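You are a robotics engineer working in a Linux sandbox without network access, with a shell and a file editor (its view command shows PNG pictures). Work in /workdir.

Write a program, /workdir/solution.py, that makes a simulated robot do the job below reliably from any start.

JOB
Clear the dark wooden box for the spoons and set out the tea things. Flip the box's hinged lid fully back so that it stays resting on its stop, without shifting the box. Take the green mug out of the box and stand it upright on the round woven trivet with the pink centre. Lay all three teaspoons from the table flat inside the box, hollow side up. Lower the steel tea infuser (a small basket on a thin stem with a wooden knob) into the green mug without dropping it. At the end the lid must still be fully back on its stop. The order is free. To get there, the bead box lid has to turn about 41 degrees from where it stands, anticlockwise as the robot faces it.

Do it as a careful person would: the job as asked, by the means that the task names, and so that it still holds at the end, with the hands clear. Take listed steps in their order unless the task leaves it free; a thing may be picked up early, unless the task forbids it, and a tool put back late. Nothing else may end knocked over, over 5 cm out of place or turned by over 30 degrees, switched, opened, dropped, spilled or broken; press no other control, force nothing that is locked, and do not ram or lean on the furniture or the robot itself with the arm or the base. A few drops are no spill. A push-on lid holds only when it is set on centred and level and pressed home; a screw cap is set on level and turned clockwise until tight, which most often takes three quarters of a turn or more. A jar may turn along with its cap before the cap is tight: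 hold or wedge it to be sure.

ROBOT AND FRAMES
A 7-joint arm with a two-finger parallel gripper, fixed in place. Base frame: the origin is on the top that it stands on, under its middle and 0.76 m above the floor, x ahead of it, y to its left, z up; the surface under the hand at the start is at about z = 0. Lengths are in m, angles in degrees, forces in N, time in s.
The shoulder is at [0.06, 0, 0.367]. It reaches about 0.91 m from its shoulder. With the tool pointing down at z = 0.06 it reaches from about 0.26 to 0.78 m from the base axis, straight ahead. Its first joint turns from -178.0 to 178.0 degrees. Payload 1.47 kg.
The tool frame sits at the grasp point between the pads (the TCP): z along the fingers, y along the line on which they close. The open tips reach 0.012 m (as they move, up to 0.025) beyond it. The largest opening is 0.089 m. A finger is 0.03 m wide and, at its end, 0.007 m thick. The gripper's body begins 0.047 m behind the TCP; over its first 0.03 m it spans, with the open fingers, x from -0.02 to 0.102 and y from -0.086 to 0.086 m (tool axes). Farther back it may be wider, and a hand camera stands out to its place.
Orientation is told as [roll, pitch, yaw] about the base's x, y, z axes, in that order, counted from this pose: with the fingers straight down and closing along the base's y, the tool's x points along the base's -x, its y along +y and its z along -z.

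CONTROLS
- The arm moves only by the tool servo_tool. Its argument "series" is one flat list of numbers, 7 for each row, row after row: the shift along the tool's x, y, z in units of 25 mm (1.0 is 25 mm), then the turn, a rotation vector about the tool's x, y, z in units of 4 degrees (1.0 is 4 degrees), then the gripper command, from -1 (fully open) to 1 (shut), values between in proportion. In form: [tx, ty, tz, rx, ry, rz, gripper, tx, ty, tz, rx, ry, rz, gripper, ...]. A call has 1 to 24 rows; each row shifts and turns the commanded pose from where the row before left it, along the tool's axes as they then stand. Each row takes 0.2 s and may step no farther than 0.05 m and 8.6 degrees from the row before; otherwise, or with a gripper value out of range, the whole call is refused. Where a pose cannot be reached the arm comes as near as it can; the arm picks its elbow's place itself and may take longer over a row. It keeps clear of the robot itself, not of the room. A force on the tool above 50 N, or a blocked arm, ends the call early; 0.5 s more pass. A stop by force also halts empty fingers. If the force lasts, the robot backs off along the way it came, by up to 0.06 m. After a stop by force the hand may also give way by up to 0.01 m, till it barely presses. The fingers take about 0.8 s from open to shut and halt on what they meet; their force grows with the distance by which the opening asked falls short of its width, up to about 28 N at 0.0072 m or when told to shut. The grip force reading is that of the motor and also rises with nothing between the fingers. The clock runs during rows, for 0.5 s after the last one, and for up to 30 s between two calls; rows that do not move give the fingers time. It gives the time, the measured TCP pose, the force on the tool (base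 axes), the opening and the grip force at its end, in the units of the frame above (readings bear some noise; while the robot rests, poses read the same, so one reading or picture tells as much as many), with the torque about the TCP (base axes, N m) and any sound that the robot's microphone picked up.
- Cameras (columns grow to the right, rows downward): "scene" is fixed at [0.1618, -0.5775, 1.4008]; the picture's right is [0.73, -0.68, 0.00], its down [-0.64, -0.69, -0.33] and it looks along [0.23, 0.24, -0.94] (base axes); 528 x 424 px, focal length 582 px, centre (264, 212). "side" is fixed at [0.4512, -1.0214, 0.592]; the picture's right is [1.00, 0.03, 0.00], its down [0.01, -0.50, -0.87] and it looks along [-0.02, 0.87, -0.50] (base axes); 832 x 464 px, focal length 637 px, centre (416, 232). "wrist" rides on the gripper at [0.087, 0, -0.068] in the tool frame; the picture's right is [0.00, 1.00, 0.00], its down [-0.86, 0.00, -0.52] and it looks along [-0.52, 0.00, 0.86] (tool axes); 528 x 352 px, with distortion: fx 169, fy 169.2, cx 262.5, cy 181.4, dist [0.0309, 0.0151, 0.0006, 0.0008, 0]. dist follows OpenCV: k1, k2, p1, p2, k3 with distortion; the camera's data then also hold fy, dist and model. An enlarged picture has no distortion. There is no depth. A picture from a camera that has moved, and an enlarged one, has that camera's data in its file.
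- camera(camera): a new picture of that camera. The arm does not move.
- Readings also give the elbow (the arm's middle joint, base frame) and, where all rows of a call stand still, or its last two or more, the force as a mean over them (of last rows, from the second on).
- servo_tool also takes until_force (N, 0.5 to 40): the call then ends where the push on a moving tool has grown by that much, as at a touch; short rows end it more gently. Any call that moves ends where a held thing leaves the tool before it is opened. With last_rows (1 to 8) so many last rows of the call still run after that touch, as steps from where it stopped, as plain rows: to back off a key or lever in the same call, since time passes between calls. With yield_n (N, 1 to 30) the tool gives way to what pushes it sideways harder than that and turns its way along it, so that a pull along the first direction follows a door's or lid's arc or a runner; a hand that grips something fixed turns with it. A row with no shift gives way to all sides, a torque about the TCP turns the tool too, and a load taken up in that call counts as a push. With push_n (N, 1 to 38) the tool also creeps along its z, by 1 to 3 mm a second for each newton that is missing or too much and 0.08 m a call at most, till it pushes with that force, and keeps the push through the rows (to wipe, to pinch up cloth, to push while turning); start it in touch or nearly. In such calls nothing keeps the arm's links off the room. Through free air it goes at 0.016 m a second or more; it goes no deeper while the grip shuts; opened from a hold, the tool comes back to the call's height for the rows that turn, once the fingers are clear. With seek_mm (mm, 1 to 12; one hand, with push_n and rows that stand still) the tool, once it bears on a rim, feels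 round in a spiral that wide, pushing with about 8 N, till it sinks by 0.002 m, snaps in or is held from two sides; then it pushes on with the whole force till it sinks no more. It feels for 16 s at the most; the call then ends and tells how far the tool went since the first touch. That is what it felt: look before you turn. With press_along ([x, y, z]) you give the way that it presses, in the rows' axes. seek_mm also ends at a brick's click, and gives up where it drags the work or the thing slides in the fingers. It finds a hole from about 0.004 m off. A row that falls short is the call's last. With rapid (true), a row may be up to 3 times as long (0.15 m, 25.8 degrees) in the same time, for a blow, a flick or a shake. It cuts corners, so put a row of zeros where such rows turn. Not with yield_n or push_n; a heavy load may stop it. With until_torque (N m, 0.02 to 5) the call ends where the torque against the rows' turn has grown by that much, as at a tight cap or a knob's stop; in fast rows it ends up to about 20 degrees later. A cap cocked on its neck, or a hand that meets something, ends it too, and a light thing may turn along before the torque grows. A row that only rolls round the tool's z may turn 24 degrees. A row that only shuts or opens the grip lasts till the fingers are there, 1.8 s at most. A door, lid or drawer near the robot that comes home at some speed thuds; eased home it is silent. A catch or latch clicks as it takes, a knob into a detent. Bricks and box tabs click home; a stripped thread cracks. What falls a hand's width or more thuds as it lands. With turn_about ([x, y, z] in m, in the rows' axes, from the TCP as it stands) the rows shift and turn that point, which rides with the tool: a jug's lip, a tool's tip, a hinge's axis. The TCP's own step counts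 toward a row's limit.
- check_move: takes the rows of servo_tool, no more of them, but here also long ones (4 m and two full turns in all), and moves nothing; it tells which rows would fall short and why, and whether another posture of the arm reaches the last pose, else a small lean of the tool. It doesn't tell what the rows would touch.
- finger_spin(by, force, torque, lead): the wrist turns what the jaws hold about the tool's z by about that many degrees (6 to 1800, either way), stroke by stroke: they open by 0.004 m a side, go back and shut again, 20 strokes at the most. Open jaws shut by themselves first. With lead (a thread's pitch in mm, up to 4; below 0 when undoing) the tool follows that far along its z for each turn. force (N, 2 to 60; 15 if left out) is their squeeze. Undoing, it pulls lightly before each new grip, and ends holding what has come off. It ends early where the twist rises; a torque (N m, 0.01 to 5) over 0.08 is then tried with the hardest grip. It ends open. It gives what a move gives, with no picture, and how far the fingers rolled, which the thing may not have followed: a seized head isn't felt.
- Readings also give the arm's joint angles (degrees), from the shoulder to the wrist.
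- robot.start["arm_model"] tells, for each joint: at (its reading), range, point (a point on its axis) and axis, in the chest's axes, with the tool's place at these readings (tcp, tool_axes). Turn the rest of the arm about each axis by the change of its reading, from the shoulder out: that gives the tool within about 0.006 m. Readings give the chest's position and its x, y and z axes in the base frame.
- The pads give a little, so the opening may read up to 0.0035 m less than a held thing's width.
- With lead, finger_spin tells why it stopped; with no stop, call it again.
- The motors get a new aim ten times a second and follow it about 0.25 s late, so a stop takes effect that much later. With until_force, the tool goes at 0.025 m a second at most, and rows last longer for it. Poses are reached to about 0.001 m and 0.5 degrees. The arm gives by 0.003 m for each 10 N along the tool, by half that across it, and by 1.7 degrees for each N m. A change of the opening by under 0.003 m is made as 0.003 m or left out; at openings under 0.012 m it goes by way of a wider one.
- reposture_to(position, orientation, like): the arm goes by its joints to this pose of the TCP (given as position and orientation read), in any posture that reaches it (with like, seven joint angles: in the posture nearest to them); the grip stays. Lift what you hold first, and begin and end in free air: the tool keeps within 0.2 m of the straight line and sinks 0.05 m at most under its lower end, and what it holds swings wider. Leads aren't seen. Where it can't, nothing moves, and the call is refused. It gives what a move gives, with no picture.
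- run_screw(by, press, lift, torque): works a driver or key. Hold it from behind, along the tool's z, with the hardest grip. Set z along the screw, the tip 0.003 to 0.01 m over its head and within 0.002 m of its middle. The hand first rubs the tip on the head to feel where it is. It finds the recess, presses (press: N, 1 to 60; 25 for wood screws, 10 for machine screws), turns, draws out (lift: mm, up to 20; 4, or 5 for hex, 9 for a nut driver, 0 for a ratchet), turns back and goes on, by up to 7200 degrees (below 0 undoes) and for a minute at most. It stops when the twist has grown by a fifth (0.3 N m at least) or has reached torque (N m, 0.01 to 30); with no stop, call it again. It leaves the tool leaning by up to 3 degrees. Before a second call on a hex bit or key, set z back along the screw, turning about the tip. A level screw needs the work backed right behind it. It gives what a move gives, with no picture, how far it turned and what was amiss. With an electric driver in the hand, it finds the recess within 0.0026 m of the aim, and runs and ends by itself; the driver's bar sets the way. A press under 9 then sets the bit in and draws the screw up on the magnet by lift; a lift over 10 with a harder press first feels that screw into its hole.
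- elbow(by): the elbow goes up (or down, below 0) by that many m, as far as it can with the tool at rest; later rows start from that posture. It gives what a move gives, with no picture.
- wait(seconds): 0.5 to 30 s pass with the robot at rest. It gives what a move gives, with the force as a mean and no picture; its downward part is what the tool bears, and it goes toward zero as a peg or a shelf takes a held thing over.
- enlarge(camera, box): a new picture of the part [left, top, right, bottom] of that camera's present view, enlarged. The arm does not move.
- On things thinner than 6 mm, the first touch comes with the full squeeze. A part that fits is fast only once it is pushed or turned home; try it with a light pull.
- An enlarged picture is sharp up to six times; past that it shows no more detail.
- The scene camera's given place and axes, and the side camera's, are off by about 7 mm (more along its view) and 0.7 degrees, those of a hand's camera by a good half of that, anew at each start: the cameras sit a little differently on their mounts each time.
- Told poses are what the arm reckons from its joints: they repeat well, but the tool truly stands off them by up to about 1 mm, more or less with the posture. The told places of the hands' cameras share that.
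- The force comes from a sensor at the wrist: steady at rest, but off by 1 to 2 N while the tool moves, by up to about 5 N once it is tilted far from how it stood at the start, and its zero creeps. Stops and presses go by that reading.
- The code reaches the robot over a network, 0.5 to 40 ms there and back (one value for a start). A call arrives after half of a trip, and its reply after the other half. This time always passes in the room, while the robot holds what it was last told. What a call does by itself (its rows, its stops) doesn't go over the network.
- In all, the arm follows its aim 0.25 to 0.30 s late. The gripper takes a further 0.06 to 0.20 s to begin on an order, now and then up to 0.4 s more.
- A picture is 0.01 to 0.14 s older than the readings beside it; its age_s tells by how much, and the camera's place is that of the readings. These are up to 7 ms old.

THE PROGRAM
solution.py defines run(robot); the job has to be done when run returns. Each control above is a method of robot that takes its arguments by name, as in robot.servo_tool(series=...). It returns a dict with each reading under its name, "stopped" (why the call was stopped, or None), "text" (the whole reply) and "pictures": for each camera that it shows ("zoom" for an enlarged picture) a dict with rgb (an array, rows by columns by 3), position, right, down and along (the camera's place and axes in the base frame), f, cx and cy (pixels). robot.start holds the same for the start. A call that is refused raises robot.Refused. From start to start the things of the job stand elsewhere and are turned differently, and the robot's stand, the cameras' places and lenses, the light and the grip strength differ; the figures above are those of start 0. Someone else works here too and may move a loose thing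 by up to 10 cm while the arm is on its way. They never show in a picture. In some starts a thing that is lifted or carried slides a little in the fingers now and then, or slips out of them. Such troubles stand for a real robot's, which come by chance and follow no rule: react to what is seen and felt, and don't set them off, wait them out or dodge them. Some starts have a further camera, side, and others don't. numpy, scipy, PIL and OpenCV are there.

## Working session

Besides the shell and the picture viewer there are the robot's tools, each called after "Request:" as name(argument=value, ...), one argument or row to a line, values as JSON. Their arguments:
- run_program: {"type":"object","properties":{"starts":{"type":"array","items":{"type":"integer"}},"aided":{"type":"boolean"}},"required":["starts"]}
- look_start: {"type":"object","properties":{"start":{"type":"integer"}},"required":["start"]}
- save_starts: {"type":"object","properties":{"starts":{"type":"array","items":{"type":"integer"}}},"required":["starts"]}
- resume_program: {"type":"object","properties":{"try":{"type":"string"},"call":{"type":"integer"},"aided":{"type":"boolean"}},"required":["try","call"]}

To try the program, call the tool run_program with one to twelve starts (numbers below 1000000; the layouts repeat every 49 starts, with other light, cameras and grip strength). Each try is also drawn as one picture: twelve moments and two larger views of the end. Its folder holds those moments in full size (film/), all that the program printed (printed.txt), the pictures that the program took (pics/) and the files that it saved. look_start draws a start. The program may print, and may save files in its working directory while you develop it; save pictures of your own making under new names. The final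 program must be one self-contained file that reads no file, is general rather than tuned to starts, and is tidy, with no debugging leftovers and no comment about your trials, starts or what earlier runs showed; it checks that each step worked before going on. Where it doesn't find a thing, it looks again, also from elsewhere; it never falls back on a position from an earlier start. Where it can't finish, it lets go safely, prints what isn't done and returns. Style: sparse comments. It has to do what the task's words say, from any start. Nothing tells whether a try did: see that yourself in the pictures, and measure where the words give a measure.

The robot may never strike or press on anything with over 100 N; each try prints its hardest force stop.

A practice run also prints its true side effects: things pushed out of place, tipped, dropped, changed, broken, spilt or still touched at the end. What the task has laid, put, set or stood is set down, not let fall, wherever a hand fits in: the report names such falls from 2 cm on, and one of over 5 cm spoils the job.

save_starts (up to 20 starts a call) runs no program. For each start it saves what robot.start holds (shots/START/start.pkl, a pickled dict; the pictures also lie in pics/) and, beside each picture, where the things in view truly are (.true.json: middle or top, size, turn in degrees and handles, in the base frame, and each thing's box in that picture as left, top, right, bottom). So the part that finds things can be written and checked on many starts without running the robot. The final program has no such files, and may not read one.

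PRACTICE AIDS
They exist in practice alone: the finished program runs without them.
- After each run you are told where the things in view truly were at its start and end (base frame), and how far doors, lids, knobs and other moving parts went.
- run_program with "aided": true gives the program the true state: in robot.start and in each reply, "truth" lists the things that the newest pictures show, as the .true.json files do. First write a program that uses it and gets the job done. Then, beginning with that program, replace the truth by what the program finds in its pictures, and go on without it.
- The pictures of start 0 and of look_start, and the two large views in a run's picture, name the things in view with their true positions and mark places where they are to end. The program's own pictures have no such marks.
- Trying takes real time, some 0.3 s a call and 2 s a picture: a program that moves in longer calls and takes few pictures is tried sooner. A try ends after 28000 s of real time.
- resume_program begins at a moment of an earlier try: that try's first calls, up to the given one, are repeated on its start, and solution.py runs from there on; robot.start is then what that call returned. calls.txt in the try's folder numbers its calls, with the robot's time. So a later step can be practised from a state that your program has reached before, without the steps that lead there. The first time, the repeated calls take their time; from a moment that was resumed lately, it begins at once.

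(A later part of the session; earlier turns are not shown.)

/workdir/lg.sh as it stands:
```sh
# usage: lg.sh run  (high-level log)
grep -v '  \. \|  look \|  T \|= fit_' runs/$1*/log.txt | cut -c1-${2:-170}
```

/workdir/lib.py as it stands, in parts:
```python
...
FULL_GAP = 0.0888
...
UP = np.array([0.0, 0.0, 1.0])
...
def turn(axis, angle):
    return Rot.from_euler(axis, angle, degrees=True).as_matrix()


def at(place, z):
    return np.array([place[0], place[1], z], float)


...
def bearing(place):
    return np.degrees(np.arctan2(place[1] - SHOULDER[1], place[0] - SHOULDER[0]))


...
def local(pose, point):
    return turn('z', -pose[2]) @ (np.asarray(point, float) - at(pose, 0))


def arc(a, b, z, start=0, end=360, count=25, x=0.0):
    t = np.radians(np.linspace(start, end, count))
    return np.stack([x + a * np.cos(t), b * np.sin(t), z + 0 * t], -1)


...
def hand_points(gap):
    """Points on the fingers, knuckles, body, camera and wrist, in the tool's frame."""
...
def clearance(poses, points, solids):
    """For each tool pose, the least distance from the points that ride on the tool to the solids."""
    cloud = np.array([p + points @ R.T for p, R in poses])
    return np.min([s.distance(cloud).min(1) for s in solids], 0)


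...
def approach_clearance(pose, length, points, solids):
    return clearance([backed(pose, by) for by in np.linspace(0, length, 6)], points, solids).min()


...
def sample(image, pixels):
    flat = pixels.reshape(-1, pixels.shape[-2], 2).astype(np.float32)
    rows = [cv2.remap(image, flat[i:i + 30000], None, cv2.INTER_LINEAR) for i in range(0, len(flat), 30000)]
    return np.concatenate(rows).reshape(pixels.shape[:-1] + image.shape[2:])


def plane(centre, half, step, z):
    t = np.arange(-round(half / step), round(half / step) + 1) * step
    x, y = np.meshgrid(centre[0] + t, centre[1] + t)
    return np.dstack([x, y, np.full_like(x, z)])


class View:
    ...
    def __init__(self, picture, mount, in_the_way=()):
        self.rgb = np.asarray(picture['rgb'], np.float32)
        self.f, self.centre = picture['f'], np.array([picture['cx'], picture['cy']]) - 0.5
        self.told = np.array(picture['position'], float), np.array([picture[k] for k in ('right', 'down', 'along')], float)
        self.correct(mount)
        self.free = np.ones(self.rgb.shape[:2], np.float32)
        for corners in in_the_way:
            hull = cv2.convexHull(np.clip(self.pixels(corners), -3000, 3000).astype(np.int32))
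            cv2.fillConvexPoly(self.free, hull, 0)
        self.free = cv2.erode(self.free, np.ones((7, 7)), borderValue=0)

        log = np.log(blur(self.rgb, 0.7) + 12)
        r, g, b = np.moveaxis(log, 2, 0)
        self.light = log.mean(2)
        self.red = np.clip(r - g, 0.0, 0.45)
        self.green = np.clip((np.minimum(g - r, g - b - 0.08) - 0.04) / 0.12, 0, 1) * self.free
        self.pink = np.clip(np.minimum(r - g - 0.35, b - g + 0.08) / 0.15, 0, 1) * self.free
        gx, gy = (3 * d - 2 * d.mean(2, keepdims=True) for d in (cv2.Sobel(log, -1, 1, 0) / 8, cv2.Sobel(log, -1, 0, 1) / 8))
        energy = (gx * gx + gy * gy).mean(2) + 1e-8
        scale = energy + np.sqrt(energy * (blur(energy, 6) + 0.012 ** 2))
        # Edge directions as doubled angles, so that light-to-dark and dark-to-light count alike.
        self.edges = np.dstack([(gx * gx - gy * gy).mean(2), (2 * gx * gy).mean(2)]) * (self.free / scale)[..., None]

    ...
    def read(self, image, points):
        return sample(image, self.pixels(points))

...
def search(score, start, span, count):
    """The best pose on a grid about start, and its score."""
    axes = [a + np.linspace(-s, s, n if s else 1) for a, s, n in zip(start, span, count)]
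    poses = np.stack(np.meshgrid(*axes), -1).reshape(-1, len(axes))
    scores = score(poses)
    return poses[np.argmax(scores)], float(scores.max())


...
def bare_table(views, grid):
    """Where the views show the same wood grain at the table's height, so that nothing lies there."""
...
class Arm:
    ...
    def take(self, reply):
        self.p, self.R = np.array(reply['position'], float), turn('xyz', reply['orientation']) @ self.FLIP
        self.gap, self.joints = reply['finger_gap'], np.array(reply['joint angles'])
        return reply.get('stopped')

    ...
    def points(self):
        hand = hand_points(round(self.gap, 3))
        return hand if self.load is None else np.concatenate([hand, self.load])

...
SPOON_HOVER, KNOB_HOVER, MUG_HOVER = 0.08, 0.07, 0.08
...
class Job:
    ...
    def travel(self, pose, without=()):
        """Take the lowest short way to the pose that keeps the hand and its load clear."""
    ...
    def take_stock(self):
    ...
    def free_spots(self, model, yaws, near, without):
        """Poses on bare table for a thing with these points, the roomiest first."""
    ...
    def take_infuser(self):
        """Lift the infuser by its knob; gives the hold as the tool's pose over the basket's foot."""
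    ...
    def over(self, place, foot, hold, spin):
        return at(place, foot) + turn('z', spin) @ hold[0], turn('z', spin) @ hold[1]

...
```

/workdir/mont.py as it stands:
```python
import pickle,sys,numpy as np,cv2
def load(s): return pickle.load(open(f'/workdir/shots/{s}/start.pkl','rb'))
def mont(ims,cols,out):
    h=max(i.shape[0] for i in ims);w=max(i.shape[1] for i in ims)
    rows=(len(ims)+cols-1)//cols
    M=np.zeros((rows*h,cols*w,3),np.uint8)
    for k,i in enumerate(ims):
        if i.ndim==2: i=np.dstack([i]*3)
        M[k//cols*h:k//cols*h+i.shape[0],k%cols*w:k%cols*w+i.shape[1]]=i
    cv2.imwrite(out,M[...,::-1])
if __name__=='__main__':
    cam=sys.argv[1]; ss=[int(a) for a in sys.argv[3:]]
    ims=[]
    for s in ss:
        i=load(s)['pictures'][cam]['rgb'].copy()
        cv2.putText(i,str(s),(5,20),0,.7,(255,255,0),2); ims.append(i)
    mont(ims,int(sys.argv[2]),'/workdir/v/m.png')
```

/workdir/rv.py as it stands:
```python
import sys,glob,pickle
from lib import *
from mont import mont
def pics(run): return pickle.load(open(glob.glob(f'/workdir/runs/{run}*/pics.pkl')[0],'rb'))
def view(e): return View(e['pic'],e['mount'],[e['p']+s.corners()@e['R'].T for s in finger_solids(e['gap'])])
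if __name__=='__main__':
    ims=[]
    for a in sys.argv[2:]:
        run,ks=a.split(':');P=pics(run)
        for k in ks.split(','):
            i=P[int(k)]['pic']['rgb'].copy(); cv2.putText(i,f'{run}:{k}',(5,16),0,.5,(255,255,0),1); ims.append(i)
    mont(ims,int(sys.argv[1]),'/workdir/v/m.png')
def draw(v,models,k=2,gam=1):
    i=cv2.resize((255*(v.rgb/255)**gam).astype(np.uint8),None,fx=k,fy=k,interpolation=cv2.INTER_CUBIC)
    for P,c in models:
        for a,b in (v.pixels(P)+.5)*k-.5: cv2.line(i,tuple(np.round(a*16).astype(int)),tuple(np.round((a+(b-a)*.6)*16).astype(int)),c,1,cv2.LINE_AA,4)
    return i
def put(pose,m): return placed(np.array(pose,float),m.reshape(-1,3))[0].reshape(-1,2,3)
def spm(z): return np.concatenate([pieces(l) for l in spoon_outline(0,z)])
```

```bash
cd /workdir && sh lg.sh 009_start21 200 | tail -70 | head -60; ls runs/009_start21 runs/009_start21/pics | head -30
```

```text
 360.1 #247 > move_mug
 363.5 #250   = find_trivet []
 366.8 #253   = find_trivet []
 369.5 #256   = find_trivet []
 373.1 #259   = find_trivet []
 398.5 #289   = find_trivet []
 398.5 #289   = find_trivet []
 398.5 #289   = find_trivet []
 398.5 #289   = find_trivet []
 398.5 #289   = find_trivet []
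 398.5 #289   = find_trivet []
 398.5 #289   = find_trivet []
 398.5 #289   = find_trivet []
 398.5 #289   = find_trivet [[[0.4655, 0.4735, 0.0] -0.079] [[0.5315, 0.4541, 0.0] -0.107]]
 398.5 #289   = find_trivet [[[0.5025, 0.4519, 0.0] -0.114] [[0.4866, 0.3828, 0.0] -0.205]]
 398.5 #289 !! the trivet was not found
 398.5 #289 > recover
 398.5 #289 > move_mug
 400.4 #292   = find_trivet []
 402.2 #295   = find_trivet []
 404.2 #298   = find_trivet []
 407.8 #301   = find_trivet []
 433.9 #331   = find_trivet []
 433.9 #331   = find_trivet []
 433.9 #331   = find_trivet []
 433.9 #331   = find_trivet []
 433.9 #331   = find_trivet []
 433.9 #331   = find_trivet []
 433.9 #331   = find_trivet []
 433.9 #331   = find_trivet []
 433.9 #331   = find_trivet [[[0.4611, 0.4705, 0.0] -0.054]]
 433.9 #331   = find_trivet [[[0.5011, 0.4285, 0.0] -0.124]]
 433.9 #331 !! the trivet was not found
 433.9 #331 > recover
 433.9 #331 > move_mug
 435.8 #334   = find_trivet []
 439.1 #337   = find_trivet []
 442.6 #340   = find_trivet []
 444.8 #343   = find_trivet []
 468.5 #373   = find_trivet []
 468.5 #373   = find_trivet []
 468.5 #373   = find_trivet []
 468.5 #373   = find_trivet []
 468.5 #373   = find_trivet []
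 468.5 #373   = find_trivet []
 468.5 #373   = find_trivet []
 468.5 #373   = find_trivet []
 468.5 #373   = find_trivet [[[0.4634, 0.4706, 0.0] -0.063] [[0.5284, 0.4536, 0.0] -0.099]]
 468.5 #373   = find_trivet [[[0.4977, 0.4294, 0.0] -0.082]]
 468.5 #373 !! the trivet was not found
 468.5 #373 > recover
 468.5 #373 > move_mug
 470.4 #376   = find_trivet []
 473.6 #379   = find_trivet []
 477.1 #382   = find_trivet []
 479.3 #385   = find_trivet []
 503.0 #415   = find_trivet []
 503.0 #415   = find_trivet []
 503.0 #415   = find_trivet []
 503.0 #415   = find_trivet []
runs/009_start21:
calls.txt
err.txt
film
film.png
log.txt
pics
pics.pkl
printed.txt
solution.py

runs/009_start21/pics:
000_scene.json
000_scene.png
000_side.json
000_side.png
000_wrist.json
000_wrist.png
003_zoom.json
003_zoom.png
007_zoom.json
007_zoom.png
010_zoom.json
010_zoom.png
014_zoom.json
014_zoom.png
017_zoom.json
017_zoom.png
021_zoom.json
021_zoom.png
```

```bash
cd /workdir && for s in 21 40 47; do echo == $s; grep -n 'lower_infuser' runs/009_start$s/log.txt | head -3; n=$(grep -n '> lower_infuser' runs/009_start$s/log.txt | head -1 | cut -d: -f1); tail -n +$n runs/009_start$s/log.txt | grep -v '  \. \|= fit_' | head -32 | cut -c1-190; done
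```

```text
== 21
305: 281.1 #177 > lower_infuser
 281.1 #177 > lower_infuser
 284.2 #180   look 36
 284.2 #180   = find_mug [[0.3883, 0.3325, 2.0] 0.415 0.623]
 286.2 #183   look 37
 286.2 #183   = find_infusers [[[0.8083, 0.3173, 0.0] 1.017] [[0.7608, 0.2235, 0.0] 0.605] [[0.8775, 0.2224, 0.0] 0.532] [[0.8555, 0.2327, 0.0] 0.479] [[0.8785, 0.348, 0.0] 0.349]]
 286.2 #184 > pick
 289.9 #187   look 38
 304.1 #194   T filled tea infuser (0.387, 0.333, 0.213) -177.0 0  [0.143, 0.284]
 304.1 #194   look 39
 304.1 #194   = find_mug [[0.4621, 0.3125, 126.0] 0.221 0.037]
 304.1 #194   = find_mug [[0.3861, 0.3283, 6.0] 0.366 0.528]
 304.1 #194   = find_mug [[0.475, 0.3151, 142.0] 0.283 0.111]
 305.8 #196   T filled tea infuser (0.474, 0.314, 0.213) -177.0 0  [0.143, 0.283]
 305.8 #196   look 40
 305.8 #196   = find_mug [[0.495, 0.3113, -178.0] 0.400 0.000]
 306.8 #198   T filled tea infuser (0.493, 0.312, 0.213) -177.0 0  [0.143, 0.283]
 306.8 #198   look 41
 306.8 #198   = find_mug [[0.5815, 0.3363, -178.0] 0.345 0.000]
 308.8 #199 > set_down
 318.2 #203 > move_mug
 323.8 #208   T filled tea infuser (0.653, 0.376, 0.02) 121.0 89  [-0.008, 0.048]
 323.8 #208   look 42
 323.8 #208   = find_trivet []
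 327.1 #211   look 43
 327.1 #211   = find_trivet []
 330.0 #214   look 44
 330.0 #214   = find_trivet []
 333.5 #217   look 45
 333.5 #217   = find_trivet []
 335.3 #220   look 46
 337.6 #223   look 47
 341.2 #226   look 48
== 40
357: 327.9 #224 > lower_infuser
 327.9 #224 > lower_infuser
 331.0 #227   look 50
 331.0 #227   = find_mug [[0.389, 0.332, 2.0] 0.405 0.609]
 334.5 #230   look 51
 334.5 #230   = find_infusers [[[0.4349, 0.1894, 0.0] 0.955] [[0.4391, 0.3403, 0.0] 0.369] [[0.5171, 0.2837, 0.0] 0.365] [[0.5926, 0.0499, 0.0] 0.355] [[0.3116, 0.2549, 0.0] 0.293]]
 334.5 #231 > pick
 337.5 #234   look 52
 348.0 #240   T filled tea infuser (0.388, 0.332, 0.212) 63.0 0  [0.142, 0.282]
 348.0 #240   look 53
 348.0 #240   = find_mug [[0.3166, 0.4413, -178.0] 0.303 0.000]
 348.0 #240   = find_mug [[0.3058, 0.4453, -178.0] 0.399 0.000]
 348.0 #240   = find_mug [[0.2999, 0.4469, -178.0] 0.455 0.000]
 350.4 #242   T filled tea infuser (0.3, 0.446, 0.212) 63.0 1  [0.141, 0.282]
 350.4 #242   look 54
 350.4 #242   = find_mug [[0.3014, 0.4424, -178.0] 0.279 0.000]
 351.2 #244   T filled tea infuser (0.302, 0.443, 0.214) 63.0 0  [0.144, 0.284]
 351.2 #244   look 55
 351.2 #244   = find_mug [[0.3029, 0.4463, -178.0] 0.297 0.000]
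 352.0 #245 > set_down
 360.8 #248 > move_mug
 366.9 #253   T mug (0.407, 0.331, 0.071) -1.0 1  [0.022, 0.12]
 366.9 #253   T filled tea infuser (0.304, 0.446, 0.091) 62.0 0  [0.021, 0.161]
 366.9 #253   look 56
 366.9 #253   = find_trivet []
 368.8 #256   look 57
 368.8 #256   = find_trivet []
 370.8 #259   look 58
 370.8 #259   = find_trivet []
 373.0 #262   look 59
 373.0 #262   = find_trivet []
 374.8 #265   look 60
 377.0 #268   look 61
== 47
312: 293.1 #185 > lower_infuser
 293.1 #185 > lower_infuser
 296.1 #188   look 37
 296.1 #188   = find_mug [[0.4386, 0.3356, 2.0] 0.420 0.608]
 300.2 #191   look 38
 300.2 #191   = find_infusers [[[0.4317, -0.079, 0.0] 1.000] [[0.5615, 0.0577, 0.0] -0.042] [[0.2883, 0.0854, 0.0] -0.113] [[0.5146, -0.1538, 0.0] -0.129] [[0.505, -0.0891, 0.0] -0.135]]
 300.2 #192 > pick
 303.2 #195   look 39
 317.4 #202   T filled tea infuser (0.439, 0.334, 0.213) 22.0 0  [0.143, 0.283]
 317.4 #202   look 40
 317.4 #202   = find_mug [[0.3663, 0.4411, -178.0] 0.303 0.000]
 317.4 #202   = find_mug [[0.3542, 0.4456, -178.0] 0.398 0.000]
 317.4 #202   = find_mug [[0.3508, 0.4448, -178.0] 0.455 0.000]
 319.7 #204   T filled tea infuser (0.35, 0.444, 0.213) 22.0 0  [0.143, 0.284]
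 319.7 #204   look 41
 319.7 #204   = find_mug [[0.3542, 0.4422, -178.0] 0.287 0.000]
 320.6 #206   T filled tea infuser (0.354, 0.441, 0.212) 22.0 0  [0.142, 0.282]
 320.6 #206   look 42
 320.6 #206   = find_mug [[0.3508, 0.4411, -178.0] 0.287 0.000]
 321.4 #207 > set_down
 330.4 #210 > move_mug
 335.3 #215   T filled tea infuser (0.359, 0.479, 0.116) -9.0 75  [0.073, 0.159]
 335.3 #215   look 43
 335.3 #215   = find_trivet []
 337.1 #218   look 44
 337.1 #218   = find_trivet []
 339.1 #221   look 45
 339.1 #221   = find_trivet []
 341.4 #224   look 46
 341.4 #224   = find_trivet []
 344.0 #227   look 47
 347.5 #230   look 48
 349.8 #233   look 49
```

```bash
cd /workdir && python rv.py 2 009_start21:36,39 009_start40:50,53 009_start47:37,40
```

```text
(no output)
```

View /workdir/v/m.png

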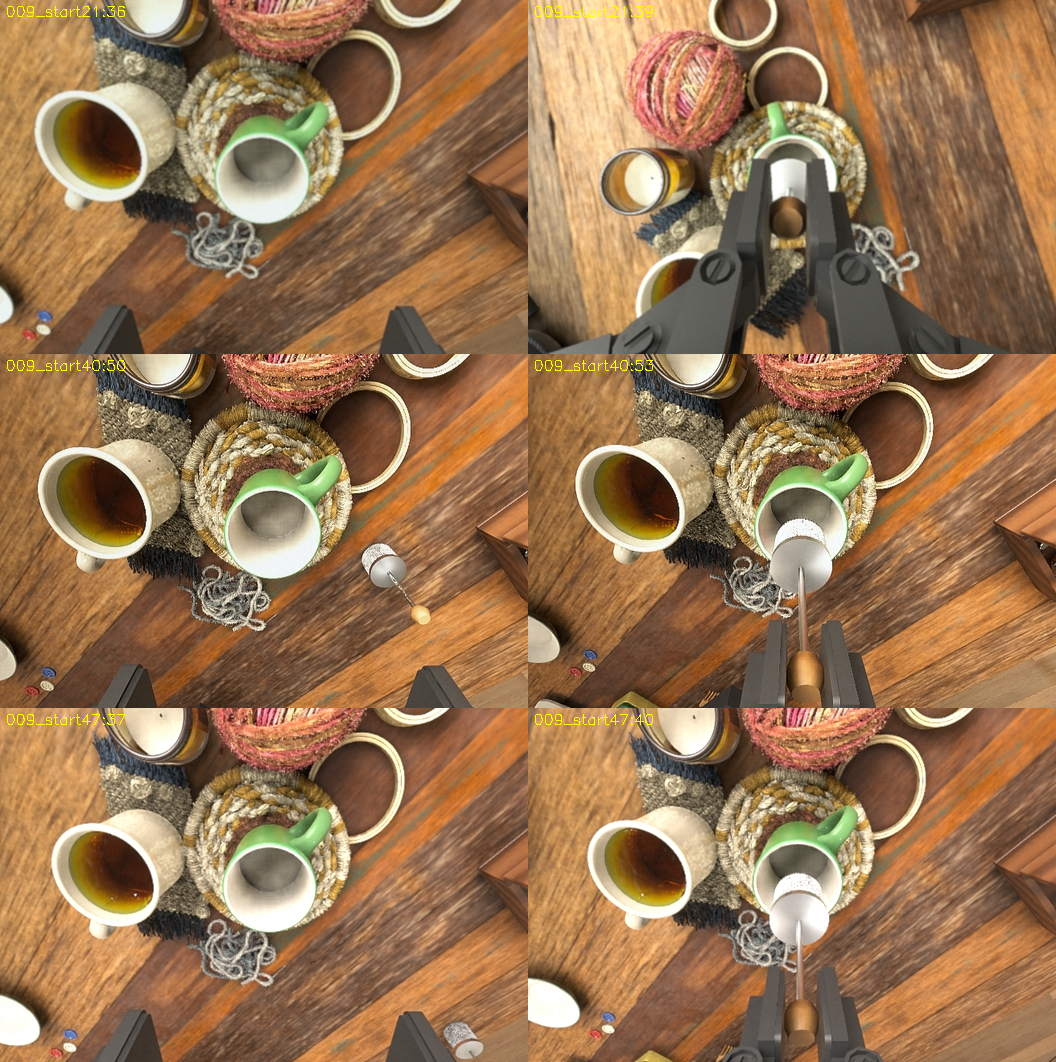

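```bash
cd /workdir && for s in 21 40 47 35 1 24; do echo == $s; grep '!!' runs/009_start$s/log.txt | head -4| cut -c1-120; grep '  T mug' runs/009_start$s/log.txt | tail -1;  grep '  T round' runs/009_start$s/log.txt | cut -c1-100| tail -3; done; n=$(grep -n 'no clear way' runs/009_start40/log.txt | head -1 | cut -d: -f1); sed -n "$((n-22)),$((n+30))p" runs/009_start40/log.txt | cut -c1-170
python - <<'E'
import numpy as np,glob
for f in sorted(glob.glob('runs/009*/err.txt')):
    e=np.loadtxt(f); e=e[e[:,2]==0]; x=e[:,3:]
    print(f, len(e), np.round(x.mean(0),2), np.round(x.std(0),2), np.round(np.abs(x).max(0),1), [round(np.corrcoef(x[:-1,k],x[1:,k])[0,1],2) for k in range(6)])
E
```

```text
== 21
  65.1 #47 !! the grip missed
 360.1 #247 !! the trivet was not found
 398.5 #289 !! the trivet was not found
 433.9 #331 !! the trivet was not found
 243.0 #154   T mug (0.406, 0.332, 0.071) 1.0 1  [0.022, 0.12]
   4.2 #3   T round weaving (0.387, 0.336, 0.021) 0.0 0  [0.009, 0.033]
 169.9 #107   T round weaving (0.388, 0.337, 0.019) -1.0 1  [0.006, 0.033]
== 40
  66.1 #47 !! there is no clear way
 400.8 #292 !! the trivet was not found
 438.2 #334 !! the trivet was not found
 476.6 #376 !! the trivet was not found
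 489.3 #391   T mug (0.406, 0.331, 0.071) -1.0 1  [0.022, 0.12]
   4.4 #3   T round weaving (0.387, 0.336, 0.021) 0.0 0  [0.009, 0.033]
 208.1 #153   T round weaving (0.389, 0.337, 0.019) -1.0 1  [0.006, 0.033]
== 47
 367.3 #254 !! the trivet was not found
 402.0 #296 !! the trivet was not found
 439.6 #338 !! the trivet was not found
 475.2 #380 !! the trivet was not found
 178.8 #114   T mug (0.456, 0.334, 0.071) 0.0 1  [0.022, 0.12]
   4.3 #3   T round weaving (0.437, 0.336, 0.021) 0.0 0  [0.009, 0.033]
 178.8 #114   T round weaving (0.437, 0.336, 0.019) 0.0 1  [0.006, 0.033]
== 35
 229.0 #141   T mug (0.451, 0.328, 0.071) 0.0 5  [0.018, 0.124]
   4.1 #3   T round weaving (0.437, 0.336, 0.021) 0.0 0  [0.009, 0.033]
 120.7 #74   T round weaving (0.436, 0.335, 0.019) 0.0 5  [-0.003, 0.041]
== 1
 114.5 #74   T mug (0.402, 0.328, 0.071) 0.0 5  [0.018, 0.125]
   4.4 #3   T round weaving (0.387, 0.336, 0.021) 0.0 0  [0.009, 0.033]
 114.5 #74   T round weaving (0.387, 0.336, 0.019) 0.0 5  [-0.004, 0.042]
== 24
 132.9 #85 !! the grip missed
 288.5 #185   T mug (0.488, -0.015, 0.07) -45.0 1  [0.022, 0.119]
   4.1 #3   T round weaving (0.476, -0.001, 0.021) -45.0 0  [0.009, 0.033]
 116.5 #74   T round weaving (0.477, -0.001, 0.019) -46.0 1  [0.006, 0.033]
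  42.6 #36   = find_infusers [[[0.2579, -0.8863, 0.0] 0.340] [[0.4739, -0.2695, 0.0] 0.177] [[0.1314, -0.4976, 0.0] 0.141] [[0.7207, -0.2201, 0.0] 0.009] [[0.54, -0.4973,
  42.6 #36   = find_infusers [[[0.66, 0.0352, 0.0] 0.353] [[0.6163, 0.031, 0.0] 0.318] [[0.3388, -0.421, 0.0] 0.213] [[0.7847, 0.0089, 0.0] 0.068] [[0.774, -0.1843, 0.0] 
  42.6 #36   = find_infusers [[[0.6515, 0.1781, 0.0] 0.914] [[0.6875, 0.0805, 0.0] 0.518] [[0.8659, 0.2032, 0.0] 0.435] [[0.4918, -0.264, 0.0] 0.338] [[0.637, 0.0547, 0.0
  42.6 #36   = find_infusers [[[0.6512, 0.1783, 0.0] 0.910] [[0.7591, 0.2203, 0.0] 0.610] [[0.8437, 0.2318, 0.0] 0.564] [[0.7519, 0.184, 0.0] 0.505] [[0.7934, -0.0058, 0.
  42.6 #36   = find_infusers [[[0.748, 0.2405, 0.0] 0.579] [[0.6411, 0.1984, 0.0] 0.544] [[0.7429, 0.1997, 0.0] 0.452] [[0.4244, 0.4688, 0.0] 0.450] [[0.5396, 0.1602, 0.0
  42.6 #36   = find_infusers [[[0.6521, 0.1778, 0.0] 0.936] [[0.6254, 0.1779, 0.0] 0.434] [[0.7157, 0.1811, 0.0] 0.388] [[0.5809, 0.0649, 0.0] 0.321] [[0.7011, 0.2113, 0.
  42.6 #36   = find_infusers [[[0.6001, 0.0313, 0.0] 0.395] [[0.4141, -0.1032, 0.0] 0.389] [[0.7209, 0.1011, 0.0] 0.332] [[0.1097, 0.2275, 0.0] 0.272] [[0.6112, 0.1058, 0
  42.6 #36   = find_trivet [[[0.389, 0.3314, 0.0] 0.682]]
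  42.6 #36 > park_infuser
  55.3 #37   . reposture_to 0  [0.6523, 0.1779, 0.2995] [0.1, 0.0, -163.2] F [0.0, -0.1, 0.1] [0.01, 0.01, -0.01] gap 0.0888 q [16.6, 30.6, 0.3, 79.6, -0.3, 69.8, 0.1]   
  56.1 #38   . servo_tool 1  [0.6522, 0.1779, 0.3006] [0.1, 0.0, -163.3] F [0.1, -0.1, 0.0] [0.02, 0.01, -0.01] gap 0.0888 q [16.5, 30.5, 0.3, 79.6, -0.3, 69.8, 0.2]    1
  56.1 #39   look 12
  56.1 #39   = find_infusers [[[0.6509, 0.1785, 0.0] 1.019] [[0.7561, 0.181, 0.0] 0.510] [[0.7437, 0.2218, 0.0] 0.373] [[0.7691, 0.0459, 0.0] 0.244] [[0.576, 0.2988, 0.0]
  56.1 #40   . check_move every row is in reach
  56.1 #40 > pick
  57.7 #41   . servo_tool 2  [0.6522, 0.1779, 0.3006] [0.1, 0.0, -163.3] F [0.0, -0.1, 0.0] [0.01, 0.0, -0.01] gap 0.0452 q [16.5, 30.5, 0.3, 79.6, -0.3, 69.8, 0.2]    1.
  59.1 #42   . servo_tool 4  [0.6506, 0.1787, 0.2102] [0.1, 0.0, -163.3] F [0.2, 0.0, 0.1] [0.01, 0.02, -0.01] gap 0.0452 q [16.5, 35.0, 0.4, 87.7, -0.4, 57.3, 0.5]    0.
  59.1 #43   look 13
  62.3 #44   . servo_tool 13 4 [0.6502, 0.1789, 0.1473] [-0.4, -0.1, -163.3] F [0.0, 0.3, 0.1] [-0.04, 0.0, 0.0] gap 0.0452 q [16.2, 40.3, 0.7, 90.0, -0.1, 49.8, 0.2]    
  63.6 #45   . servo_tool 4 4 [0.6507, 0.1784, 0.1405] [0.1, 0.1, -162.8] F [0.0, 0.0, 0.3] [0.01, 0.0, 0.0] gap 0.0452 q [16.4, 40.9, 0.5, 90.2, -0.6, 48.8, 0.0]    4.9s
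  65.2 #46   . servo_tool 2  [0.6506, 0.1783, 0.1404] [0.1, 0.1, -162.8] F [0.0, -0.1, 0.3] [0.01, 0.01, 0.0] gap 0.0156 q [16.4, 40.9, 0.5, 90.2, -0.6, 48.8, 0.0]    1.1
  66.1 #47   . servo_tool 2  [0.6505, 0.1783, 0.161] [0.1, 0.1, -162.8] F [-0.1, 0.1, -0.8] [-0.02, -0.03, -0.02] gap 0.0156 q [16.4, 38.9, 0.6, 89.8, -0.6, 51.1, 0.0]   
  66.1 #47 !! there is no clear way
  66.1 #47 > recover
  71.5 #48   . servo_tool 3  [0.6505, 0.1783, 0.1912] [0.1, 0.1, -162.8] F [-0.1, 0.2, -0.4] [-0.02, -0.01, -0.01] gap 0.0156 q [16.3, 36.3, 0.7, 88.9, -0.6, 54.7, 0.0]  
  75.0 #49   . servo_tool 14  [0.4342, 0.1918, 0.2004] [-0.1, 0.0, -135.8] F [-0.2, -0.1, -0.2] [0.02, -0.03, -0.01] gap 0.0156 q [18.8, 2.3, 8.3, 137.4, -0.4, 40.5, -16.
  75.0 #49 > set_down
  77.7 #50   . servo_tool 11 3 [0.4347, 0.1899, 0.1503] [0.5, 0.3, -135.8] F [0.1, 0.0, -0.4] [0.0, 0.01, -0.01] gap 0.0156 q [19.0, 9.1, 7.8, 139.6, -3.1, 31.1, -14.8]  
  80.6 #51   . servo_tool 15 3 [0.4344, 0.191, 0.1403] [0.0, 0.4, -135.9] F [0.0, 0.0, 0.6] [0.01, 0.0, -0.01] gap 0.0156 q [18.8, 10.7, 7.9, 139.6, -2.7, 29.5, -15.2] st
  81.9 #52   . servo_tool 2  [0.4335, 0.1906, 0.1402] [0.0, 0.4, -135.9] F [-0.1, 0.2, 0.1] [-0.01, -0.02, 0.0] gap 0.0356 q [18.8, 10.5, 7.9, 139.8, -2.7, 29.4, -15.2]  
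  83.5 #53   . servo_tool 5  [0.434, 0.1907, 0.2005] [0.0, 0.0, -135.8] F [-0.1, -0.2, 0.2] [0.04, -0.02, -0.01] gap 0.0356 q [18.4, 2.0, 8.7, 137.6, -0.5, 40.4, -16.8]  
  83.5 #53 > park_infuser
  85.0 #54   . servo_tool 4  [0.434, 0.1902, 0.3001] [0.1, 0.1, -135.9] F [0.1, 0.0, -0.4] [0.0, 0.02, 0.01] gap 0.0356 q [18.2, -7.9, 8.5, 130.2, 1.4, 57.5, -18.3]    2.
  86.6 #55   . servo_tool 2  [0.4339, 0.1903, 0.2996] [0.0, 0.1, -135.9] F [0.0, -0.1, -0.3] [0.02, 0.0, -0.01] gap 0.0888 q [18.2, -7.8, 8.5, 130.1, 1.3, 57.5, -18.3]   
  88.3 #56   . reposture_to 0  [0.6513, 0.1785, 0.299] [0.0, 0.0, -163.2] F [-0.3, 0.2, 0.1] [-0.03, -0.06, 0.01] gap 0.0888 q [16.8, 30.4, 0.0, 80.0, 0.1, 69.5, 0.0]    
  89.0 #57   . servo_tool 1  [0.6507, 0.1782, 0.3011] [0.0, 0.2, -163.1] F [0.0, -0.1, -0.1] [0.02, 0.0, 0.0] gap 0.0888 q [16.8, 30.0, 0.0, 80.4, 0.0, 69.4, -0.1]    0.6
  89.0 #58   T filled tea infuser (0.433, 0.191, 0.07) 44.0 0  [0.0, 0.14]
  89.0 #58   look 14
  89.0 #58   = find_infusers [[[0.7546, 0.1883, 0.0] 0.514] [[0.7447, 0.2213, 0.0] 0.358] [[0.7699, 0.0457, 0.0] 0.230] [[0.5757, 0.2992, 0.0] 0.150] [[0.7114, 0.0558, 0.
  90.0 #59   . reposture_to 0  [0.617, 0.2726, 0.2996] [0.2, 0.2, -153.9] F [-0.1, 0.5, -0.1] [-0.03, -0.02, 0.0] gap 0.0888 q [25.5, 30.7, 0.8, 79.5, -0.6, 69.5, 0.3]   
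  90.9 #60   . servo_tool 1  [0.6169, 0.2709, 0.3006] [-0.3, -0.4, -153.9] F [0.2, 0.2, 0.0] [-0.02, 0.02, -0.01] gap 0.0888 q [25.2, 31.2, 0.9, 78.6, -0.2, 70.7, 0.0]   
  90.9 #61   look 15
  90.9 #61   = find_infusers [[[0.7517, 0.1957, 0.0] 0.528] [[0.7321, 0.2288, 0.0] 0.375] [[0.5722, 0.3075, 0.0] 0.198] [[0.748, 0.1197, 0.0] 0.198] [[0.7576, 0.0663, 0.0
  92.2 #62   . reposture_to 0  [0.6749, 0.0808, 0.3002] [-0.1, -0.1, -172.5] F [-0.1, -0.2, -0.2] [0.04, -0.02, -0.01] gap 0.0888 q [7.5, 31.1, 0.0, 78.9, 0.1, 70.1, -0.1
  92.9 #63   . servo_tool 1  [0.6745, 0.0831, 0.3002] [0.0, -0.1, -172.3] F [-0.2, 0.0, -0.1] [0.0, -0.03, -0.01] gap 0.0888 q [7.7, 31.0, 0.0, 78.9, 0.0, 70.1, 0.0]    0
  92.9 #64   look 16
  92.9 #64   = find_infusers [[[0.7414, 0.0592, 0.0] 0.406] [[0.755, 0.1803, 0.0] 0.393] [[0.7419, 0.2075, 0.0] 0.313] [[0.7439, 0.094, 0.0] 0.189] [[0.6966, 0.095, 0.0] 
  94.5 #65   . reposture_to 0  [0.5259, 0.1408, 0.2998] [0.2, 0.2, -163.4] F [0.2, -0.2, 0.1] [0.02, 0.02, 0.0] gap 0.0888 q [12.6, 4.6, 4.4, 116.1, -0.6, 59.1, 0.7]    1
  95.2 #66   . servo_tool 1  [0.5268, 0.1412, 0.3001] [-0.3, 0.0, -162.9] F [0.1, 0.1, -0.1] [-0.01, 0.02, -0.01] gap 0.0888 q [12.4, 4.9, 4.4, 115.7, -0.1, 59.4, -0.2]  
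  95.2 #67   look 17
  95.2 #67   = find_infusers [[[0.6432, 0.3112, 0.0] 0.089] [[0.7274, 0.0684, 0.0] 0.033] [[0.6709, 0.0738, 0.0] -0.021] [[0.5612, 0.3032, 0.0] -0.057] [[0.5824, 0.3127, 
  97.7 #68   . reposture_to 0  [0.2409, 0.3118, 0.2995] [0.1, -0.2, -120.0] F [-0.2, -0.2, 0.1] [0.02, -0.04, -0.01] gap 0.0888 q [58.0, -19.2, 1.8, 140.9, 0.5, 58.4, -0.
  98.5 #69   . servo_tool 1  [0.2395, 0.3121, 0.3004] [-0.3, 0.0, -120.0] F [-0.1, -0.1, 0.1] [0.02, -0.02, 0.0] gap 0.0888 q [58.1, -19.5, 1.7, 141.1, 1.0, 58.4, -0.8]  
runs/009_start1/err.txt 99 [-0.02  0.02  0.06 -0.    0.01  0.02] [0.44 0.43 0.47 0.16 0.16 0.19] [1.2 1.3 1.4 0.5 0.5 0.5] [np.float64(-0.17), np.float64(-0.19), np.float64(-0.25), np.float64(-0.11), np.float64(-0.29), np.float64(-0.06)]
runs/009_start21/err.txt 195 [ 0.02 -0.01 -0.03  0.    0.01 -0.  ] [0.53 0.62 0.45 0.18 0.15 0.17] [1.3 2.  1.5 0.6 0.5 0.5] [np.float64(-0.17), np.float64(-0.16), np.float64(-0.27), np.float64(-0.1), np.float64(-0.11), np.float64(-0.18)]
runs/009_start24/err.txt 109 [ 0.05 -0.04  0.03 -0.    0.    0.01] [0.44 0.54 0.46 0.15 0.15 0.16] [1.4 1.8 1.1 0.6 0.4 0.5] [np.float64(-0.35), np.float64(-0.22), np.float64(-0.26), np.float64(-0.23), np.float64(-0.26), np.float64(-0.08)]
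runs/009_start35/err.txt 101 [-0.01 -0.03  0.02  0.01  0.01 -0.02] [0.51 0.5  0.47 0.18 0.17 0.16] [1.7 1.4 1.3 0.5 0.5 0.4] [np.float64(-0.05), np.float64(-0.17), np.float64(-0.3), np.float64(-0.25), np.float64(-0.27), np.float64(-0.21)]
runs/009_start40/err.txt 211 [ 0.04 -0.04  0.02 -0.01  0.01  0.  ] [0.53 0.63 0.48 0.15 0.16 0.15] [1.8 1.7 1.7 0.5 0.6 0.5] [np.float64(-0.04), np.float64(-0.08), np.float64(-0.16), np.float64(-0.13), np.float64(-0.06), np.float64(-0.05)]
runs/009_start47/err.txt 199 [ 0.06 -0.    0.04 -0.02 -0.01  0.  ] [0.54 0.59 0.45 0.16 0.16 0.17] [2.1 2.5 1.7 0.5 0.5 0.5] [np.float64(-0.18), np.float64(-0.04), np.float64(-0.24), np.float64(-0.06), np.float64(-0.1), np.float64(-0.01)]
```

```bash
cd /workdir && cat > t10.py <<'E'
from rv import *
import re
for run in sys.argv[1:]:
    P=pics(run)
    L=open(glob.glob(f'runs/{run}*/log.txt')[0]).read().split('\n')
    i=[k for k,l in enumerate(L) if '> move_mug' in l][0]
    j=[k for k,l in enumerate(L) if '> set_down' in l and k>i][0]
    rows=[l for l in L[j:j+6] if 'servo_tool' in l]
    p=np.array(eval(re.search(r'\[[^\]]*\]',rows[1]).group(0)))
    tr=[q for e in P[:12] for q in e['truth'] if q['name']=='round weaving'][0]
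    pose=np.array([*tr['centre'][:2],tr['yaw']])
    n=int(rows[1].split('#')[1].split()[0])
    mg=[q for e in P if e['call']>n for q in e['truth'] if q['name']=='mug'][0]
    mug_body=np.array(mg['centre'])-turn('z',mg['yaw'])[:,0]*0.0185
    V=[view(dict(e,mount=P[13]['mount'])) for e in P[:12]]
    room=bare_table(V,plane((0.4,-0.1),0.65,0.002,0))
    u=arc(1,1,0,count=61)[:-1]
    out=[]
    for r in (0.11,0.13):
        b=sample(room.astype(np.float32),((at(pose,0)+r*u)[None,:,:2]-(0.4,-0.1)+0.65)/0.002)[0]
        d=-(u*b[:,None]).mean(0); out.append(np.round(turn('z',-pose[2])@d,2)[:2])
    print(run,'set',np.round(local(pose,p)[:2]*1000,1),'after',np.round(local(pose,mug_body)[:2]*1000,1),'tilt',mg['tilt'],'prop',out)
E
python t10.py 008_start0 009_start1 009_start21 009_start24 009_start35 009_start40 009_start47
```

```text
008_start0 set [-1.4 -9.1] after [ -5.1 -13.4] tilt 5 prop [array([0.07, 0.08]), array([-0.03,  0.23])]
009_start1 set [ 1.5 -5.2] after [-3.5 -8. ] tilt 5 prop [array([0.1 , 0.12]), array([-0.03,  0.22])]
009_start21 set [ 3.6 -4.5] after [ 1.5 -4.3] tilt 1 prop [array([0.08, 0.15]), array([-0.03,  0.23])]
009_start24 set [ 0.1 -0.5] after [-0.1 -1.4] tilt 1 prop [array([0.02, 0.04]), array([-0.  ,  0.22])]
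009_start35 set [ 1.7 -4.3] after [-2.5 -7. ] tilt 5 prop [array([-0.01,  0.01]), array([-0.07,  0.07])]
009_start40 set [ 2.8 -6.1] after [ 1.5 -5.7] tilt 1 prop [array([0.1 , 0.17]), array([-0.02,  0.2 ])]
009_start47 set [ 3.1 -2.6] after [ 0.5 -2. ] tilt 1 prop [array([0.1 , 0.09]), array([-0.05,  0.22])]
```

```bash
cd /workdir && cat > fake.py <<'E'
from rv import *
import lib
class Fake:
    """Ideal arm; gives recorded pictures in order."""
    class Refused(Exception): pass
    def __init__(s,run):
        s.P=pics(run); s.k=0
        n=int(glob.glob(f'/workdir/runs/{run}*')[0].split('start')[1])
        s.start=pickle.load(open(glob.glob(f'/workdir/shots/{n%49}/start.pkl')[0],'rb'))
        s.p=np.array(s.start['position']); s.R=turn('xyz',s.start['orientation'])@Arm.FLIP; s.gap=FULL_GAP; s.width=0.0156
    def rep(s): return {'position':s.p,'orientation':Rot.from_matrix(s.R@Arm.FLIP).as_euler('xyz',degrees=True),'finger_gap':s.gap,'joint angles':[0]*7,'stopped':None,'force':[0,0,0]}
    def reposture_to(s,position,orientation,like): s.p=np.array(position); s.R=turn('xyz',orientation)@Arm.FLIP; return s.rep()
    def servo_tool(s,series,**k):
        for r in np.reshape(series,(-1,7)):
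            s.p=s.p+s.R@r[:3]*.025; s.R=s.R@Rot.from_rotvec(r[3:6]*4,degrees=True).as_matrix(); s.gap=max((1-r[6])/2*FULL_GAP,s.width)
        return s.rep()
    def check_move(s,series): return {'text':'every row is in reach'}
    def enlarge(s,**k):
        s.k+=1; return {'pictures':{'zoom':s.P[s.k-1]['pic']}}
E
cat > t11.py <<'E'
from fake import *
j=Job(Fake('009_start40')); j.take_stock()
print(j.box,j.infuser)
hold=j.take_infuser(); arm=j.arm
solids=j.solids(('infuser',))
for spot in j.free_spots(arc(0.02, 0.02, 0.01, count=9), [0], j.infuser, ('infuser',))[:6]:
    pose = j.over(spot, 0, hold, bearing(spot) - bearing(j.infuser))
    print(spot, approach_clearance(pose, KNOB_HOVER, hand_points(0.045), solids), clearance([arm.pose,(pose[0]+.03*UP,pose[1])],arm.points(),solids))
print([round(clearance([(arm.p+z*UP,arm.R)],arm.points(),solids)[0],4) for z in np.arange(0,.2,.02)])
for spot in j.free_spots(arc(0.02, 0.02, 0.01, count=9), [0], j.infuser, ('infuser',))[:6]:
    pose = j.over(spot, 0, hold, bearing(spot) - bearing(j.infuser))
    try: j.travel((pose[0]+.03*UP,pose[1]),('infuser',)); print('ok',spot); break
    except Setback as e: print(e)
E
python t11.py
```

```text
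[6.50908621e-01 7.00841386e-02 3.59854132e+02] [0.65205763 0.17780845 0.        ]
[ 0.43422274  0.19067601 27.        ] 0.08578578884173348 [0.01148259 0.09519466]
[ 0.41640261  0.1815962  27.        ] 0.09643984620272841 [0.01148259 0.09628027]
[0.43947922 0.01988766 3.        ] 0.010522674566041798 [0.01148259 0.04042505]
[ 0.32422963  0.21396893 39.        ] 0.13444942117965164 [0.01148259 0.09636778]
[ 0.45204287  0.19975582 27.        ] 0.07857215143387705 [0.01148259 0.08307546]
[0.44 0.   0.  ] 0.0228169913644351 [0.01148259 0.04699361]
[np.float64(0.0115), np.float64(0.0111), np.float64(0.0105), np.float64(0.0199), np.float64(0.0302), np.float64(0.0405), np.float64(0.0508), np.float64(0.0611), np.float64(0.0714), np.float64(0.0817)]
there is no clear way
there is no clear way
there is no clear way
there is no clear way
there is no clear way
there is no clear way
```

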